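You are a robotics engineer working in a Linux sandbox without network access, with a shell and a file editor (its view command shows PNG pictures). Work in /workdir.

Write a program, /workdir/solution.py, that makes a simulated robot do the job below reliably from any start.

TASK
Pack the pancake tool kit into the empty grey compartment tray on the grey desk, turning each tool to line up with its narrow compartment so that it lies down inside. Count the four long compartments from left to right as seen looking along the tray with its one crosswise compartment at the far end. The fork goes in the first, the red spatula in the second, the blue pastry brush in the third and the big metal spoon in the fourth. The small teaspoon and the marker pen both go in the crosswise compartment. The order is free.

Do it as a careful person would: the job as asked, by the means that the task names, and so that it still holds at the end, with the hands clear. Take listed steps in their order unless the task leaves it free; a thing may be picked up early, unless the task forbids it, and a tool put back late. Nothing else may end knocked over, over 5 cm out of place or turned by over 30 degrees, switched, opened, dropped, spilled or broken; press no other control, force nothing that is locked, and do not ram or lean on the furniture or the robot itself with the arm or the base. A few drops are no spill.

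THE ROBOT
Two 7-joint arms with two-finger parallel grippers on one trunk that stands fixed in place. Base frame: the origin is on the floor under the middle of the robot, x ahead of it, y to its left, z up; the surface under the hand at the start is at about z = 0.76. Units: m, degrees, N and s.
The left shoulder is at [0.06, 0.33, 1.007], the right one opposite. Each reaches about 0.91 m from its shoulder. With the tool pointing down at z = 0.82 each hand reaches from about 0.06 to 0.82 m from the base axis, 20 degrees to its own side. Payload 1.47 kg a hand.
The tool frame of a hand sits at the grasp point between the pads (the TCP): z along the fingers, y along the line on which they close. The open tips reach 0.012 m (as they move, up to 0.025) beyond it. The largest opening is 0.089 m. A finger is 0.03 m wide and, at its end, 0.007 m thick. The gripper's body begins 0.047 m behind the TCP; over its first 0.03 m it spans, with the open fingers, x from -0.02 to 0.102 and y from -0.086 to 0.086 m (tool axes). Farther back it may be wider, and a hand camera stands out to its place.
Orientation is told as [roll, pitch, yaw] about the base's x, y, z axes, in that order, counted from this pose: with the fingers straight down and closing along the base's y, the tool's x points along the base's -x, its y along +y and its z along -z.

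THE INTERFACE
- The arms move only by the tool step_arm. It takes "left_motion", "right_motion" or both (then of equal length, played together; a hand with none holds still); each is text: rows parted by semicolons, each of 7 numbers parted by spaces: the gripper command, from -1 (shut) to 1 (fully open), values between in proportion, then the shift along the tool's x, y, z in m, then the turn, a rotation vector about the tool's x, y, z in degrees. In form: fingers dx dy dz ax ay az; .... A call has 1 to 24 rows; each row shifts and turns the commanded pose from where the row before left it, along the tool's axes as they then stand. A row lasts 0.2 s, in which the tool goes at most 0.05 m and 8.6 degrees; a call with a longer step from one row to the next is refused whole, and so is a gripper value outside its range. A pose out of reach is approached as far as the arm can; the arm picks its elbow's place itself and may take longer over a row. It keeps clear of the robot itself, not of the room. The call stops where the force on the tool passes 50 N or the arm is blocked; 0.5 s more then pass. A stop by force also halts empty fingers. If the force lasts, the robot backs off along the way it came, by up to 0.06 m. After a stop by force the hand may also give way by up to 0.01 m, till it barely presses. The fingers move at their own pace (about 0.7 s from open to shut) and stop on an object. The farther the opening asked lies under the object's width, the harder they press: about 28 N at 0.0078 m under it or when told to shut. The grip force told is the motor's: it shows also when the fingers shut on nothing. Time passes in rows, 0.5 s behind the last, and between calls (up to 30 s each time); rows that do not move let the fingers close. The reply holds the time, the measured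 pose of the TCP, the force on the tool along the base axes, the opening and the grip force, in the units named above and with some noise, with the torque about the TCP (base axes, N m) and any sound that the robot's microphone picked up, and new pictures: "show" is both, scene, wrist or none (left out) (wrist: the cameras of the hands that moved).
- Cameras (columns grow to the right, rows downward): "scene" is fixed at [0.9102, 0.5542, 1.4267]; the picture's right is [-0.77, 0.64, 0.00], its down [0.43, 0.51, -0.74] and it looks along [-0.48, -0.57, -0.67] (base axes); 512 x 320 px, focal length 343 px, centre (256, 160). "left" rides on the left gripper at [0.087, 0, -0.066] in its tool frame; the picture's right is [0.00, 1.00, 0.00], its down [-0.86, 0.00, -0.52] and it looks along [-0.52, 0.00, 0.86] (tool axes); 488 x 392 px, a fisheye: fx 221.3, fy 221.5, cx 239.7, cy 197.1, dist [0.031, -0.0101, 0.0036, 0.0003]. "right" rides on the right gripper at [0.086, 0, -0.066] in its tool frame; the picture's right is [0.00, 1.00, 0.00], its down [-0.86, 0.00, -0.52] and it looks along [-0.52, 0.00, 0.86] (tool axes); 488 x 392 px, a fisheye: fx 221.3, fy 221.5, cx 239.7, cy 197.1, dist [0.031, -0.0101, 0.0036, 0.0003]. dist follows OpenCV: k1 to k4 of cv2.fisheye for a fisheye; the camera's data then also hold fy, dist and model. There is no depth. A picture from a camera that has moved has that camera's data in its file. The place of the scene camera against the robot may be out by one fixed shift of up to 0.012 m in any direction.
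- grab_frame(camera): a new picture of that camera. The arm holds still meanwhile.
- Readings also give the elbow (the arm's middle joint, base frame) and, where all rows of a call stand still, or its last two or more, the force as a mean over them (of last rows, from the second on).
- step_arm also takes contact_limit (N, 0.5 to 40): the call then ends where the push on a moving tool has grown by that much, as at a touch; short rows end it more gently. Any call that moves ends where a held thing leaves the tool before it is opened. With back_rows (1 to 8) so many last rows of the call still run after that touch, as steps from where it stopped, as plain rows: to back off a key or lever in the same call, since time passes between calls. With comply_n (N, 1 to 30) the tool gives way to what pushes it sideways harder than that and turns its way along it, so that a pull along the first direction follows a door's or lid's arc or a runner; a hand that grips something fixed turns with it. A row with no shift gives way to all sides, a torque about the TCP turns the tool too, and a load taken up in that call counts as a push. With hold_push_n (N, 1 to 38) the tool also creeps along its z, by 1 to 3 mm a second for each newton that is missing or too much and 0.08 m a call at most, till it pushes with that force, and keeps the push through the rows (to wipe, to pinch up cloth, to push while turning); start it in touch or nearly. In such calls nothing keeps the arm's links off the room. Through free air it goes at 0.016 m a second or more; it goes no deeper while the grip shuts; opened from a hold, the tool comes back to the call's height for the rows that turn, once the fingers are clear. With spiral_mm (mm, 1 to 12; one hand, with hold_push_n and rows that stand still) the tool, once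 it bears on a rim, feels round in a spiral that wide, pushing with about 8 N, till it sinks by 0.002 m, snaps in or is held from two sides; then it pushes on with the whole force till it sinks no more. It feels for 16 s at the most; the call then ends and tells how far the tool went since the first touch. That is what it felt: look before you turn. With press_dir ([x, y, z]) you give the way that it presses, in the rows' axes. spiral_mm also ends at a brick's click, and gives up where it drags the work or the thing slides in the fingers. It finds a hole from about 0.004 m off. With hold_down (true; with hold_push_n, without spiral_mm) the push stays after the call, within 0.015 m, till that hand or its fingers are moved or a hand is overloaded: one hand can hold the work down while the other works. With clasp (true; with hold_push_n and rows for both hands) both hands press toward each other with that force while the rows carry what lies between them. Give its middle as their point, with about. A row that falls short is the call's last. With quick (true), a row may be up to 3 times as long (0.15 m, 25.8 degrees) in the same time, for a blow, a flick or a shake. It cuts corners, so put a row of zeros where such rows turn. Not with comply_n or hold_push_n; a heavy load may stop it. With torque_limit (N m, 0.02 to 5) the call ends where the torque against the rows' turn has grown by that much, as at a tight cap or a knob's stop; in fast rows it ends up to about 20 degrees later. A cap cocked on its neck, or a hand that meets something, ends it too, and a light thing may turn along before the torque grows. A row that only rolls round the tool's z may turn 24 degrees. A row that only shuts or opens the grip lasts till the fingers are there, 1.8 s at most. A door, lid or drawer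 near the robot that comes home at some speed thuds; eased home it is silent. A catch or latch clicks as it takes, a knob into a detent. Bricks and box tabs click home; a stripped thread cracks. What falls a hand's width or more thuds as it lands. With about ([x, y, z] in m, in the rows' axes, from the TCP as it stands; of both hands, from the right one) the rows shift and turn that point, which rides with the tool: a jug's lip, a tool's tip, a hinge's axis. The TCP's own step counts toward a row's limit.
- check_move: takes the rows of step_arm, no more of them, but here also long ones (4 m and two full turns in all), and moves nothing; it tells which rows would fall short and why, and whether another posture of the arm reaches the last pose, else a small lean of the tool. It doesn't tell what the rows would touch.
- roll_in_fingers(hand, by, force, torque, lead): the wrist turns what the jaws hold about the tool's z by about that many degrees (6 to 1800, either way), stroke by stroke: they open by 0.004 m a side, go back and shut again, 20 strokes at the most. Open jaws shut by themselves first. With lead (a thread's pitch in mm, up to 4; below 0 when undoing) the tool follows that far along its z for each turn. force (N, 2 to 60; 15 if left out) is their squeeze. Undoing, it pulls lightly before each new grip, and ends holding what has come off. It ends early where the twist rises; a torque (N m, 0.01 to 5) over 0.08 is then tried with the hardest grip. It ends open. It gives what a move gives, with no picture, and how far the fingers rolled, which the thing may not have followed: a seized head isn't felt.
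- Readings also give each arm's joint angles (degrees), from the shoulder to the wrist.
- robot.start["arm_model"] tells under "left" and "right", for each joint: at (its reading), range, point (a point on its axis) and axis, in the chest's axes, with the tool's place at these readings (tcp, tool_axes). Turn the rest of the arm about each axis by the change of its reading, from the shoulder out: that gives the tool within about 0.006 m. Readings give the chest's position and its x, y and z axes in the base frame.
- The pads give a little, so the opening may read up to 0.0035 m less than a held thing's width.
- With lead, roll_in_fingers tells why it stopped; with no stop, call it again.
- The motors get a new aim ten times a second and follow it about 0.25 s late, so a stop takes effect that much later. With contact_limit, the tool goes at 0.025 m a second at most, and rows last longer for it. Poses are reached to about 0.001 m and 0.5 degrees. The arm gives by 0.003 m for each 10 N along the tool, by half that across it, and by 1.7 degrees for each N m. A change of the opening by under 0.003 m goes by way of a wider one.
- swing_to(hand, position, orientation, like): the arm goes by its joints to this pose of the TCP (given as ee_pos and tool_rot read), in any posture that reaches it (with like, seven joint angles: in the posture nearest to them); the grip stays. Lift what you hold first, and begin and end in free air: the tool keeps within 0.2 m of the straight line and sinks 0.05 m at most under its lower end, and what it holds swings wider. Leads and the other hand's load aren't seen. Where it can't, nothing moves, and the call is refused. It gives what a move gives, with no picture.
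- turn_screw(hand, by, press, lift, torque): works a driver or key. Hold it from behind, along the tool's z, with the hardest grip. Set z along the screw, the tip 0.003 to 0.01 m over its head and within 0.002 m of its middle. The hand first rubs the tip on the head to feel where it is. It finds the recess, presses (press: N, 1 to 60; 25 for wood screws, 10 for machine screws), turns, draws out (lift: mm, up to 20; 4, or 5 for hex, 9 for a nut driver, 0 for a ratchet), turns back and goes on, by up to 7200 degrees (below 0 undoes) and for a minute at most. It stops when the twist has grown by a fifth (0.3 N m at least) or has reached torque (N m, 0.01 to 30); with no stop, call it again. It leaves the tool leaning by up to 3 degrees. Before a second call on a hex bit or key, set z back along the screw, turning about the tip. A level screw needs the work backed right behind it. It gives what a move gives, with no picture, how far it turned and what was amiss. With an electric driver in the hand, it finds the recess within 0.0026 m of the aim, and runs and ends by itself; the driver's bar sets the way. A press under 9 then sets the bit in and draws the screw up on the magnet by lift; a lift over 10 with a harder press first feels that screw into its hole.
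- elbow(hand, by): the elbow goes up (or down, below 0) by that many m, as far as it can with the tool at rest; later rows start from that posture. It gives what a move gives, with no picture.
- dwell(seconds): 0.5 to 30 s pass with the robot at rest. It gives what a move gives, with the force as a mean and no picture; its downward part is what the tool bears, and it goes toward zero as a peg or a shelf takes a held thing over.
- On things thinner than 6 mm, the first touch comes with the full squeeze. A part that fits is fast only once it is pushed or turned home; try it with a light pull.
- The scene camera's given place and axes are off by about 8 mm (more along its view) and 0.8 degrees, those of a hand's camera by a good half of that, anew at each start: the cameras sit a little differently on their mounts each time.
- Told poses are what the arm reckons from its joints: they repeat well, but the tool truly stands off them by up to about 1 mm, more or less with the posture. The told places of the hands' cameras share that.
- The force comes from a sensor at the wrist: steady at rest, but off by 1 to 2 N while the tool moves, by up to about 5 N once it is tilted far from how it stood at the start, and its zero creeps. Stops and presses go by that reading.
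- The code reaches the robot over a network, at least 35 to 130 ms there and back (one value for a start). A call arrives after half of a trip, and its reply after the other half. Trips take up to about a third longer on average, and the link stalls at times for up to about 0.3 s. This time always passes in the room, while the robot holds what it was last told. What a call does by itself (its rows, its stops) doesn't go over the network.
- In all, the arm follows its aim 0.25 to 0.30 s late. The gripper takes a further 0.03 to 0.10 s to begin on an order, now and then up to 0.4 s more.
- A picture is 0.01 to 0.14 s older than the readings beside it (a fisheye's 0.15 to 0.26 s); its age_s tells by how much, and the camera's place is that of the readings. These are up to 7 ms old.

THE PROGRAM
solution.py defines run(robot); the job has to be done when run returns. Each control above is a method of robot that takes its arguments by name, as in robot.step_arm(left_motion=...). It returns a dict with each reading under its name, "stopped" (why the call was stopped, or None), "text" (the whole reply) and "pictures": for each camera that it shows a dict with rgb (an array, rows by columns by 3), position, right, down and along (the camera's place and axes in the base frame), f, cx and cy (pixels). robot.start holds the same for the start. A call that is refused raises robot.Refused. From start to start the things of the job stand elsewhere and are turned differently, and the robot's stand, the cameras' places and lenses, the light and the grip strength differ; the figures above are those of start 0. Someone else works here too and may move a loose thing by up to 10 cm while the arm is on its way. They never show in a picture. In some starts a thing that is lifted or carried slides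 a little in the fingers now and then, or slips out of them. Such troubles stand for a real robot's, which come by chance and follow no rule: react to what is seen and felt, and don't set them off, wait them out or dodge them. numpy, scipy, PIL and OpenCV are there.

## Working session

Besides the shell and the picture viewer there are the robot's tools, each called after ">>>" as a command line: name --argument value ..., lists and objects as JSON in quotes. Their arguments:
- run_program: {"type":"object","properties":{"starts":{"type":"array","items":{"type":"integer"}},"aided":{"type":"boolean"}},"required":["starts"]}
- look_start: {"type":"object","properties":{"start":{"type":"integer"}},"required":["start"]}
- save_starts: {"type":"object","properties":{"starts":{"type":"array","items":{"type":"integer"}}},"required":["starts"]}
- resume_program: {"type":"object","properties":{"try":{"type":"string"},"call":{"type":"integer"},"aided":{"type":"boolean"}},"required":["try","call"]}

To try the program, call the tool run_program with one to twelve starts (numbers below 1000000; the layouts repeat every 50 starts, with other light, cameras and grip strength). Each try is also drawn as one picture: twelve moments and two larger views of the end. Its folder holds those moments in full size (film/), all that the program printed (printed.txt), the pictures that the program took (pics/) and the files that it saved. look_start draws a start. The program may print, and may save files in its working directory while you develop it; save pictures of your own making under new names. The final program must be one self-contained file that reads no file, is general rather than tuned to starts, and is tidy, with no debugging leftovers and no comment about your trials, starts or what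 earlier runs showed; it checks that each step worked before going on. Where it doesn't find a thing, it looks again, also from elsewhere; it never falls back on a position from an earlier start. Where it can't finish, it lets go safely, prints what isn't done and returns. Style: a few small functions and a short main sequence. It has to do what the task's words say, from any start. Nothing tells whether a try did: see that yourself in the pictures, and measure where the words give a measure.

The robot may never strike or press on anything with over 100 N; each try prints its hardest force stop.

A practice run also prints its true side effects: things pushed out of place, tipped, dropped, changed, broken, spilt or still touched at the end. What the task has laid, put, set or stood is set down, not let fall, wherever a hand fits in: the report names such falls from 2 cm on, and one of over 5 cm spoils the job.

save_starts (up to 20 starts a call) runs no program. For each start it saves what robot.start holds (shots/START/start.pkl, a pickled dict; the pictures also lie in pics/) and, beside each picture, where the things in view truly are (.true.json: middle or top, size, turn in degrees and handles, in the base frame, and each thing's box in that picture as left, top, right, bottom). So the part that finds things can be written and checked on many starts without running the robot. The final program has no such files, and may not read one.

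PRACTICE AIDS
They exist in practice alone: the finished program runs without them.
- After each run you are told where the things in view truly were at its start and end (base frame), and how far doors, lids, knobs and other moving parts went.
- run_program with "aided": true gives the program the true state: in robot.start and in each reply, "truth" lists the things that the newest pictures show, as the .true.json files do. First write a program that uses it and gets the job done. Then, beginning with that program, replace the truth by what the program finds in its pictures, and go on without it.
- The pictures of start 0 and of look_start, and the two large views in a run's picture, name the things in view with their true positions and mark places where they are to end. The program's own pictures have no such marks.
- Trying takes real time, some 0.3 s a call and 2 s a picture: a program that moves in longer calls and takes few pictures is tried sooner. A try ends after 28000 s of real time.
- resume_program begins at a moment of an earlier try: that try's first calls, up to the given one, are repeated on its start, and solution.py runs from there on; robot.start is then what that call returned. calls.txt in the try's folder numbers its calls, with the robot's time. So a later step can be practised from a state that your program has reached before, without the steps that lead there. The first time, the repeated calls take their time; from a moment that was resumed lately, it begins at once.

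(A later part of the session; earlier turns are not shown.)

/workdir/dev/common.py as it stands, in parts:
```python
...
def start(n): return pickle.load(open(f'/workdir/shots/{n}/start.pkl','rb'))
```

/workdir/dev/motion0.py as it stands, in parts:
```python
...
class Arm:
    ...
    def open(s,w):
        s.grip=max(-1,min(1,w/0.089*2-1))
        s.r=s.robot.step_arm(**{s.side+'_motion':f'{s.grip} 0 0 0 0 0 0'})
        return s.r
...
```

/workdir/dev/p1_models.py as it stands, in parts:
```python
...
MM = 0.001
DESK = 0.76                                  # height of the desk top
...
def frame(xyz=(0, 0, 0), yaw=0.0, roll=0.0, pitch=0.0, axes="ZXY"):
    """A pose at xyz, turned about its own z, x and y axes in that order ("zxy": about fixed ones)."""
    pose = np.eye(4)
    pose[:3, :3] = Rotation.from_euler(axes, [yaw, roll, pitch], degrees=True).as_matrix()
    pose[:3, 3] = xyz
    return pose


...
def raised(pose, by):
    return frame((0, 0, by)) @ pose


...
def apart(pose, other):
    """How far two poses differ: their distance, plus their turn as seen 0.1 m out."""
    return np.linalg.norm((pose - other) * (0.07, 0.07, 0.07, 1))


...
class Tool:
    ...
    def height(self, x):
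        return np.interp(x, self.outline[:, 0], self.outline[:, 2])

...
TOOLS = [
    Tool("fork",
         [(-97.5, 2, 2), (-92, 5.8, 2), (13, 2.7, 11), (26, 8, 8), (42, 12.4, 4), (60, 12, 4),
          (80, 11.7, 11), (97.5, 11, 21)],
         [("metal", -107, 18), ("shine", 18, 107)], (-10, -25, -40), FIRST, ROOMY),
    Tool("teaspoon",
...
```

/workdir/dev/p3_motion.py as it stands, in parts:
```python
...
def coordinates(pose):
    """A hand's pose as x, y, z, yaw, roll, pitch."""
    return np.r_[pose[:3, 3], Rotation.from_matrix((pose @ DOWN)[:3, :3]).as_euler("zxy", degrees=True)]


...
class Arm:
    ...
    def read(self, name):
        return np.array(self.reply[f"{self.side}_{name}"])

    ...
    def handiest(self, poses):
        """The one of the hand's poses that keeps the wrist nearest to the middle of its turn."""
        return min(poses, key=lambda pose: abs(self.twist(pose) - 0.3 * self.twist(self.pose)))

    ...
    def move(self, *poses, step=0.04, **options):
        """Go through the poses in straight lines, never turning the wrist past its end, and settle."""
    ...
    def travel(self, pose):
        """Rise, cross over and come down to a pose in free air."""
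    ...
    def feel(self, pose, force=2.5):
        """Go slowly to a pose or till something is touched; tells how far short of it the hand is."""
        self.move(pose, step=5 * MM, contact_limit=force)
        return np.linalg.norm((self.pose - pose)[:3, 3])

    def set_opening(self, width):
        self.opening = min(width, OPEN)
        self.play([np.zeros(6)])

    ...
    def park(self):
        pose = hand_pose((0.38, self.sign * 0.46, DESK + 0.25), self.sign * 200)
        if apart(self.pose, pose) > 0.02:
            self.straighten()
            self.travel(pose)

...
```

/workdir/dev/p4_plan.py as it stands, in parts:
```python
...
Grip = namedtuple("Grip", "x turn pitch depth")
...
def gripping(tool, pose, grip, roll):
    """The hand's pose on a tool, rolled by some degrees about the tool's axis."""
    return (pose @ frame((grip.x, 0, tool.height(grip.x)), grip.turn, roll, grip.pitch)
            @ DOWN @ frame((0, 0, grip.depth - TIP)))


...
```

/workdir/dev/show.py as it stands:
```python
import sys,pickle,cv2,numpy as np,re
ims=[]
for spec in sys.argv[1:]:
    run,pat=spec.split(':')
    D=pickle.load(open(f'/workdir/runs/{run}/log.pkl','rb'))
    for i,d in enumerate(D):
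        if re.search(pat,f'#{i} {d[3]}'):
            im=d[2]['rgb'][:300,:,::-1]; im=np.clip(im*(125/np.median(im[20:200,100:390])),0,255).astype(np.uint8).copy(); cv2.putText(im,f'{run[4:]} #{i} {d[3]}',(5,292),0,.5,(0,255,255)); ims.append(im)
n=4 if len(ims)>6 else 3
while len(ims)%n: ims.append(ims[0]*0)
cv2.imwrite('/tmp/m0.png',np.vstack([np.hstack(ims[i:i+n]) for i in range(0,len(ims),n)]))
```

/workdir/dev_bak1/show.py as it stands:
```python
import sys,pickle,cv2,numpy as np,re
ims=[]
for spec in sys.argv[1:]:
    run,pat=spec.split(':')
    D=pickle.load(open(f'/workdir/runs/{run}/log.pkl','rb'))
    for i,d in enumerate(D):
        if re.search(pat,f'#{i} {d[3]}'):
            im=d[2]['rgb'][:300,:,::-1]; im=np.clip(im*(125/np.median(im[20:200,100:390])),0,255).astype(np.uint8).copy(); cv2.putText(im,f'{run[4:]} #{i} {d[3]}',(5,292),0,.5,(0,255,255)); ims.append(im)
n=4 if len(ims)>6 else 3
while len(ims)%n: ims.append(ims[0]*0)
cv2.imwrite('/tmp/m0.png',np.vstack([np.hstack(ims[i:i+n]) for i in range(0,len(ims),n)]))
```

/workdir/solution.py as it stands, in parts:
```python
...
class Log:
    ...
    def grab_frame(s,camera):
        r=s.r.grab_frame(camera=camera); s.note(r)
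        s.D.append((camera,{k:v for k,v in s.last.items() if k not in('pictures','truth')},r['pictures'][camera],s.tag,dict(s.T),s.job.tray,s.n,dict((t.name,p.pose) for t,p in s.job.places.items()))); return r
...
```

```bash
cd /workdir; python dev/show.py '012_start46:^#(38|90) ' '012_start11:^#(10|12|35) ' '012_start10:^#(49|91) ' '012_start22:^#(32|34) ' '012_start13:^#(39) ' '012_start14:^#(13|17) '; sed -n '/^ 409.5/,/^ 640/p' runs/012_start22/dev.txt | grep -v "swing\|MOVED.*\(fork\|spoon\|spatula\) \[" | cut -c1-150 | head -24; sed -n '/^ 200.3/,/^ 242.9/p' runs/012_start14/dev.txt | cut -c1-150
```

```text
 409.5 inspect #34 pastry brush l err -1 -1 33 yaw 0.2 slope -16 tilt 22 z [0.763, 0.834] [0.68] [('red', 0.09)] 
 409.5 plan pastry brush left cost 23 x -0.06 depth 4.5 open 32 pick 75 10 -2 place 90 -6 0 
 433.9  SETBACK grasp Setback('the fingers did not close on its handle')
 439.7 inspect #36 pastry brush l err -1 -0 27 yaw -0.1 slope -13 tilt 13 z [0.77, 0.827] [0.76] [('red', 0.08)] 
 439.7 plan pastry brush left cost 24 x -0.06 depth 2.9 open 32 pick 75 0 -1 place 90 -12 0 
 464.1    MOVED grasp pastry brush pastry brush [0.441, 0.042, 0.799] -105.0 -> [0.442, 0.039, 0.803] -104.0
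 465.4    MOVED grasp pastry brush pastry brush [0.442, 0.039, 0.803] -104.0 -> [0.442, 0.04, 0.799] -102.0
 465.4  SETBACK grasp Setback('the fingers did not close on its handle')
 471.5 inspect #38 pastry brush l err -0 -0 33 yaw 0.3 slope -15 tilt 24 z [0.763, 0.834] [0.69] [] 
 471.5 plan pastry brush left cost 24 x -0.06 depth 2.9 open 32 pick 78 3 -1 place 90 -12 0 
 498.4    MOVED grasp pastry brush pastry brush [0.441, 0.038, 0.798] -101.0 -> [0.448, 0.037, 0.798] -94.0
 498.4  SETBACK grasp Setback('the fingers did not close on its handle')
 505.9 inspect #40 marker pen l err 2 2 0 yaw 0.1 [0.65] [] 
 505.9 plan marker pen left cost 15 x 0.0 depth 8.0 open 33 pick -114 0 0 place 175 0 0 
 528.3   grasped w 0.0163
 537.9    MOVED hover marker pen pastry brush [0.448, 0.037, 0.798] -94.0 -> [0.448, 0.051, 0.844] -94.0
 537.9    STOP hover marker pen stopped in row 10 (left hand): the force on the tool changed by as much as was asked; the 
 540.0    MOVED hover marker pen pastry brush [0.448, 0.051, 0.844] -94.0 -> [0.45, 0.082, 0.855] -95.0
 540.0    STOP hover marker pen stopped in row 7 (left hand): the force on the tool changed by as much as was asked; the c
 540.0   laid short 0 0 8 walls [57. 43.] [60. 43.]
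 541.1    MOVED hover pastry brush pastry brush [0.45, 0.082, 0.855] -95.0 -> [0.45, 0.08, 0.851] -93.0
 543.2    MOVED hover pastry brush pastry brush [0.45, 0.08, 0.851] -93.0 -> [0.46, 0.056, 0.812] -76.0
 547.8 UNSURE #43 marker pen l err -0 0 32 yaw -1.0 slope -26 tilt 30 z [0.759, 0.837] [0.63] [] 
 570.1 inspect #45 marker pen l err -1 0 31 yaw -0.9 slope -25 tilt 30 z [0.759, 0.837] [0.63] [] 
 200.3 inspect #17 teaspoon r err -3 -1 3 yaw 0.1 slope 0 tilt 176 z [0.757, 0.779] [0.43] [('big', 0.33)] 
 200.3 plan teaspoon right cost 10 x 0.0 depth 8.3 open 23 pick -50 0 0 place 175 0 0 
 223.1   grasped w 0.0067
 235.4   laid short -0 -0 -1 walls [59. 29.] [60. 30.]
 242.9 inspect #20 teaspoon r err 1 -0 3 yaw -0.6 slope 0 tilt 176 z [0.761, 0.783] [0.27] [('big', 0.13)] PACKED
```

View /tmp/m0.png

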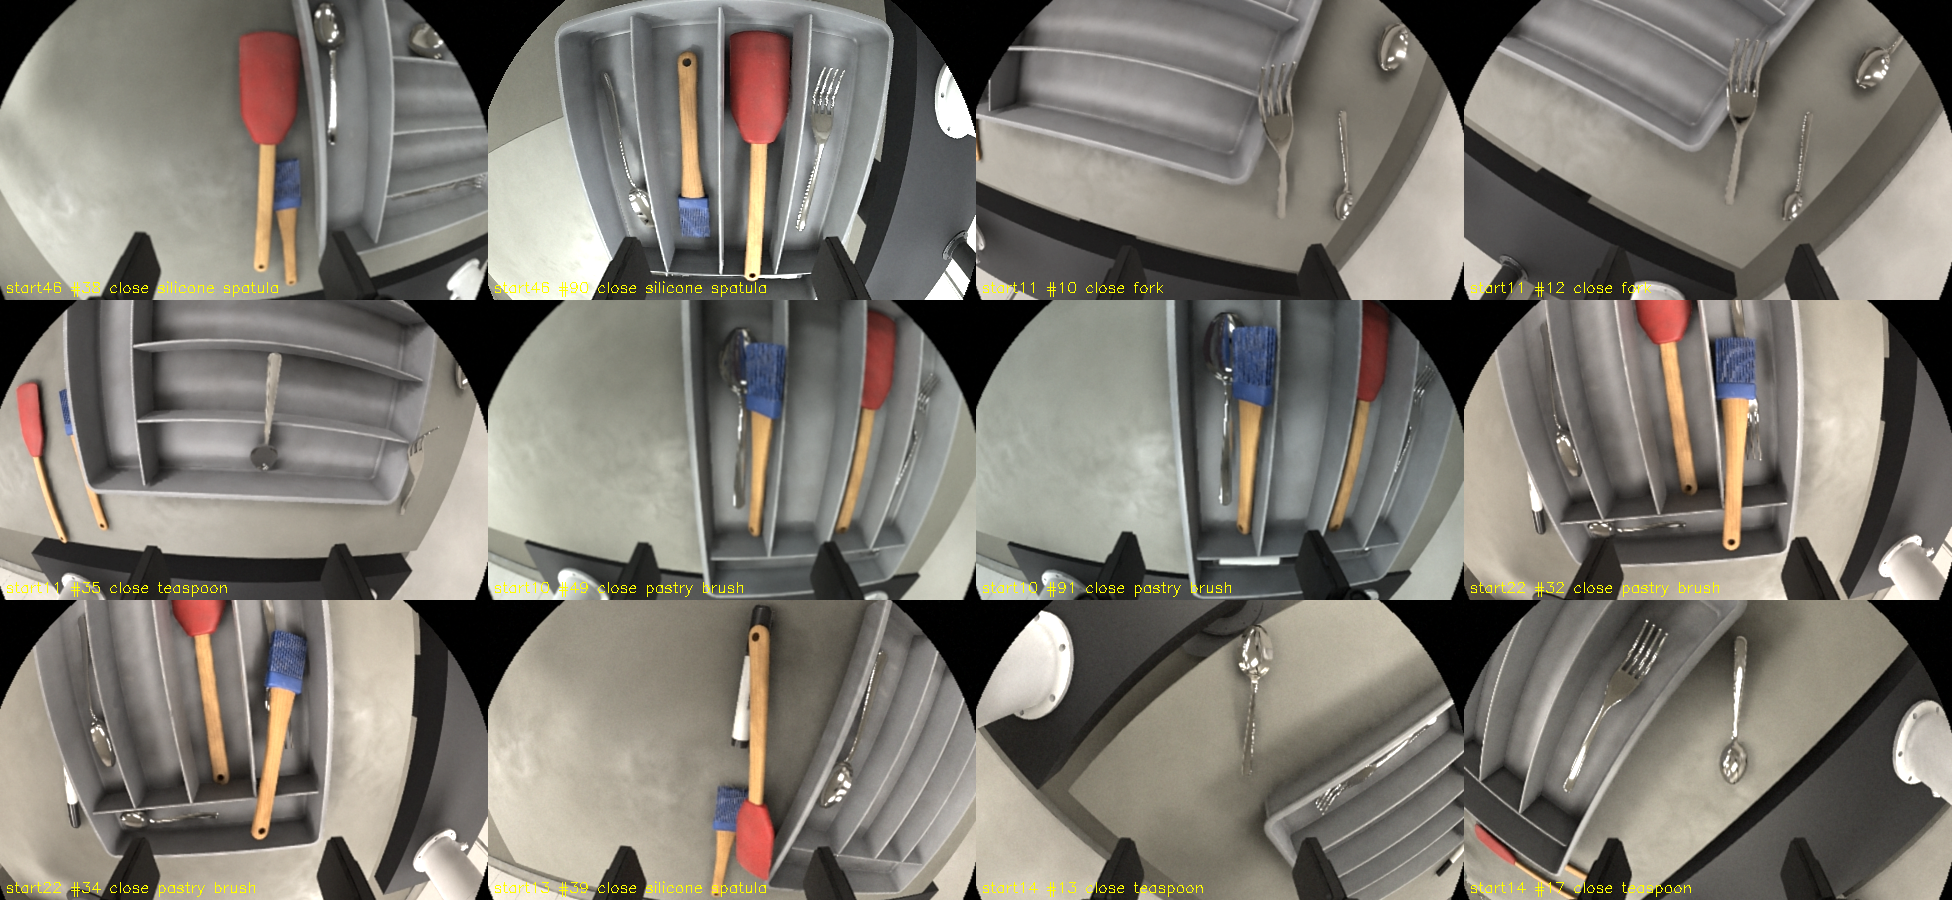

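```bash
cd /workdir/dev; cat > x1.py <<'E'

KEY={'red spatula':'silicone spatula','pastry brush':'pastry brush','fork':'fork','big spoon':'spoon','teaspoon':'teaspoon','marker pen':'marker pen'}
def run(robot):
    f=open('dev.txt','w')
    l,r=Arm(robot,'left'),Arm(robot,'right'); l.park(); r.park()
    def tr(a,tool):
        for cam in (a.side,'scene'):
            for t in robot.grab_frame(camera=cam)['truth']:
                if t['name']==KEY[tool.name]: return t
    for k,a,xs in ((3,l,(8,0,-15,-30)),(4,l,(-12,-42,-60)),(2,r,(5,-25,-40)),(0,r,(-10,-40)),(1,r,(-25,)),(5,l,(30,))):
        tool=TOOLS[k]; t=[t for t in robot.start['truth'] if t['name']==KEY[tool.name]][0]; pose=frame((*t['centre'][:2],DESK),t['yaw'])
        for x in xs:
            o=f'{tool.name} x {x}:'
            for tip in (1,4.5,7):
                d=tool.height(x*MM)-tip*MM
                h=a.handiest(gripping(tool,pose,Grip(x*MM,turn,0,d),0) for turn in (0,180))
                a.opening=.03; a.move(raised(h,.03)) if apart(a.pose,h)<.1 else a.travel(raised(h,.03)); a.move(h,step=.01); a.set_opening(0)
                a.move(raised(h,.09),step=.02); a.move(raised(h,.09)@frame(yaw=15),raised(h,.09)); t=tr(a,tool)
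                o+=f" | tip {tip} w {a.read('width')*1000:.1f} tilt {t['tilt']} low {(t['foot_top_z'][0]-DESK)*1000:.0f}"
                a.move(raised(h,.004),step=.02); a.feel(h); a.set_opening(.03); a.move(raised(h,.03)); t=tr(a,tool); pose=frame((*t['centre'][:2],DESK),t['yaw'])
            print(o,file=f,flush=True)
        a.park()
E
cat p1_models.py p2_vision.py p3_motion.py p4_plan.py x1.py > ../solution.py
```

```text
(no output)
```

>>> run_program --starts '[6]' --aided true

```text
start 6: the program ran to its end; ended at 600 s after 474 calls; force stops 0; side effects: none; picture: runs/013_start6/film.png
truly, at the start (base frame, m): fork middle [0.364, -0.179, 0.771], turned 3.0 degrees; cutlery top [0.378, 0.017, 0.764], turned 0.0 degrees; silicone spatula middle [0.4, 0.35, 0.766], turned 0.0 degrees; cutlery top [0.446, 0.017, 0.764], turned 0.0 degrees; pastry brush middle [0.35, 0.26, 0.766], turned 0.0 degrees; cutlery top [0.514, 0.017, 0.764], turned 0.0 degrees; spoon middle [0.597, -0.2, 0.769], turned 161.0 degrees; cutlery top [0.582, 0.017, 0.764], turned 0.0 degrees; teaspoon middle [0.373, -0.244, 0.767], turned -165.0 degrees; cutlery top [0.48, 0.188, 0.764], turned 0.0 degrees; marker pen middle [0.713, 0.179, 0.769], turned 84.0 degrees; cutlery tray middle [0.48, 0.05, 0.785], turned 0.0 degrees
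truly, at the end (base frame, m): fork middle [0.363, -0.136, 0.762], turned 0.0 degrees; cutlery top [0.381, 0.018, 0.764], turned 0.0 degrees; silicone spatula middle [0.403, 0.343, 0.766], turned 1.0 degrees; cutlery top [0.449, 0.017, 0.764], turned 0.0 degrees; pastry brush middle [0.355, 0.266, 0.766], turned -2.0 degrees; cutlery top [0.517, 0.017, 0.764], turned 0.0 degrees; spoon middle [0.596, -0.205, 0.769], turned 156.0 degrees; cutlery top [0.585, 0.016, 0.764], turned 0.0 degrees; teaspoon middle [0.376, -0.245, 0.767], turned -164.0 degrees; cutlery top [0.484, 0.188, 0.764], turned 0.0 degrees; marker pen middle [0.713, 0.18, 0.769], turned 84.0 degrees
```

```bash
cat /workdir/runs/013_start6/dev.txt
```

```text
red spatula x 8: | tip 1 w 16.4 tilt 0 low 89 | tip 4.5 w 16.4 tilt 0 low 90 | tip 7 w 16.1 tilt 0 low 89
red spatula x 0: | tip 1 w 16.4 tilt 0 low 89 | tip 4.5 w 16.4 tilt 0 low 89 | tip 7 w 16.4 tilt 0 low 89
red spatula x -15: | tip 1 w 16.7 tilt 0 low 90 | tip 4.5 w 16.7 tilt 2 low 88 | tip 7 w 16.4 tilt 3 low 89
red spatula x -30: | tip 1 w 16.7 tilt 0 low 89 | tip 4.5 w 16.7 tilt 1 low 89 | tip 7 w 16.7 tilt 1 low 88
pastry brush x -12: | tip 1 w 19.2 tilt 0 low 88 | tip 4.5 w 19.2 tilt 0 low 90 | tip 7 w 0.0 tilt 0 low 0
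pastry brush x -42: | tip 1 w 17.0 tilt 1 low 90 | tip 4.5 w 17.0 tilt 0 low 91 | tip 7 w 0.0 tilt 0 low 0
pastry brush x -60: | tip 1 w 17.7 tilt 1 low 89 | tip 4.5 w 17.7 tilt 0 low 89 | tip 7 w 0.0 tilt 0 low 0
big spoon x 5: | tip 1 w 7.7 tilt 0 low 89 | tip 4.5 w 7.7 tilt 1 low 89 | tip 7 w 7.7 tilt 1 low 89
big spoon x -25: | tip 1 w 10.5 tilt 1 low 88 | tip 4.5 w 10.5 tilt 1 low 88 | tip 7 w 9.6 tilt 2 low 89
big spoon x -40: | tip 1 w 11.2 tilt 0 low 89 | tip 4.5 w 10.9 tilt 3 low 88 | tip 7 w 9.6 tilt 3 low 88
fork x -10: | tip 1 w 8.4 tilt 0 low 89 | tip 4.5 w 8.4 tilt 0 low 88 | tip 7 w 0.0 tilt 0 low 0
fork x -40: | tip 1 w 10.5 tilt 0 low 88 | tip 4.5 w 0.0 tilt 175 low -18 | tip 7 w 0.0 tilt 175 low -18
teaspoon x -25: | tip 1 w 8.4 tilt 1 low 88 | tip 4.5 w 7.7 tilt 4 low 89 | tip 7 w 6.8 tilt 5 low 89
marker pen x 30: | tip 1 w 20.1 tilt 0 low 89 | tip 4.5 w 20.1 tilt 1 low 90 | tip 7 w 20.1 tilt 1 low 90
```

```bash
cd /workdir/dev; awk '$2>440 && $2<458' ../runs/012_start46/calls.txt; cat > x1.py <<'E'

def run(robot):
    a=Arm(robot,'left')
    print(coordinates(a.pose).round(3),a.read('width'),a.read('joint angles'))
    print([t for t in robot.grab_frame(camera='left')['truth'] if 'spatula' in t['name']])
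E
cat p1_models.py p2_vision.py p3_motion.py p4_plan.py x1.py > ../solution.py
```

```text
136 442.6 s step_arm
137 446.0 s step_arm
138 447.0 s step_arm
139 448.4 s step_arm
140 451.0 s step_arm
141 452.0 s step_arm
142 453.2 s step_arm
143 454.8 s step_arm
144 457.3 s step_arm
145 457.4 s grab_frame
```

>>> resume_program --try "012_start46" --call 139 --aided true

```text
start 46: the program ran to its end; ended at 448 s after 1 calls; force stops 0; side effects: scraper is still touched; picture: runs/014_start46/film.png
truly, at the start (base frame, m): fork middle [0.323, -0.097, 0.771], turned -87.0 degrees; cutlery top [0.428, -0.033, 0.764], turned 0.0 degrees; silicone spatula middle [0.483, 0.301, 0.766], turned 8.0 degrees; cutlery top [0.496, -0.033, 0.764], turned 0.0 degrees; pastry brush middle [0.4, 0.21, 0.766], turned 0.0 degrees; cutlery top [0.564, -0.033, 0.764], turned 0.0 degrees; spoon middle [0.863, -0.227, 0.769], turned 77.0 degrees; cutlery top [0.632, -0.033, 0.764], turned 0.0 degrees; teaspoon middle [0.571, -0.286, 0.767], turned -45.0 degrees; cutlery top [0.53, 0.138, 0.764], turned 0.0 degrees; marker pen middle [0.77, 0.134, 0.769], turned 61.0 degrees; cutlery tray middle [0.53, 0.0, 0.785], turned 0.0 degrees; bottle cap middle [0.698, 0.615, 1.075], turned 20.0 degrees; water bottle middle [0.698, 0.615, 0.92], turned 20.0 degrees
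truly, at the end (base frame, m): fork middle [0.428, -0.032, 0.775], turned -90.0 degrees; cutlery top [0.427, -0.033, 0.764], turned 0.0 degrees; silicone spatula middle [0.498, 0.227, 0.842], turned -10.0 degrees; cutlery top [0.495, -0.033, 0.764], turned 0.0 degrees; pastry brush middle [0.4, 0.211, 0.766], turned -1.0 degrees; cutlery top [0.563, -0.032, 0.764], turned 0.0 degrees; spoon middle [0.631, -0.035, 0.773], turned 102.0 degrees; cutlery top [0.631, -0.032, 0.764], turned 0.0 degrees; teaspoon middle [0.58, 0.149, 0.771], turned -4.0 degrees; cutlery top [0.528, 0.138, 0.764], turned 0.0 degrees; marker pen middle [0.77, 0.134, 0.769], turned 61.0 degrees; cutlery tray middle [0.529, 0.0, 0.785], turned 0.0 degrees; water bottle middle [0.698, 0.615, 0.92], turned 20.0 degrees
[  0.473   0.231   0.876 168.803   0.468   1.335] 0.0167 [  8.   -0.4   5.5 133.2  -0.2  48.6   2.5]
[{'name': 'silicone spatula', 'centre': [0.498, 0.227, 0.842], 'size': [0.266, 0.054, 0.013], 'yaw': -10.0, 'tilt': 19, 'foot_top_z': [0.794, 0.89], 'handles': [[0.451, 0.235, 0.857]]}]
```

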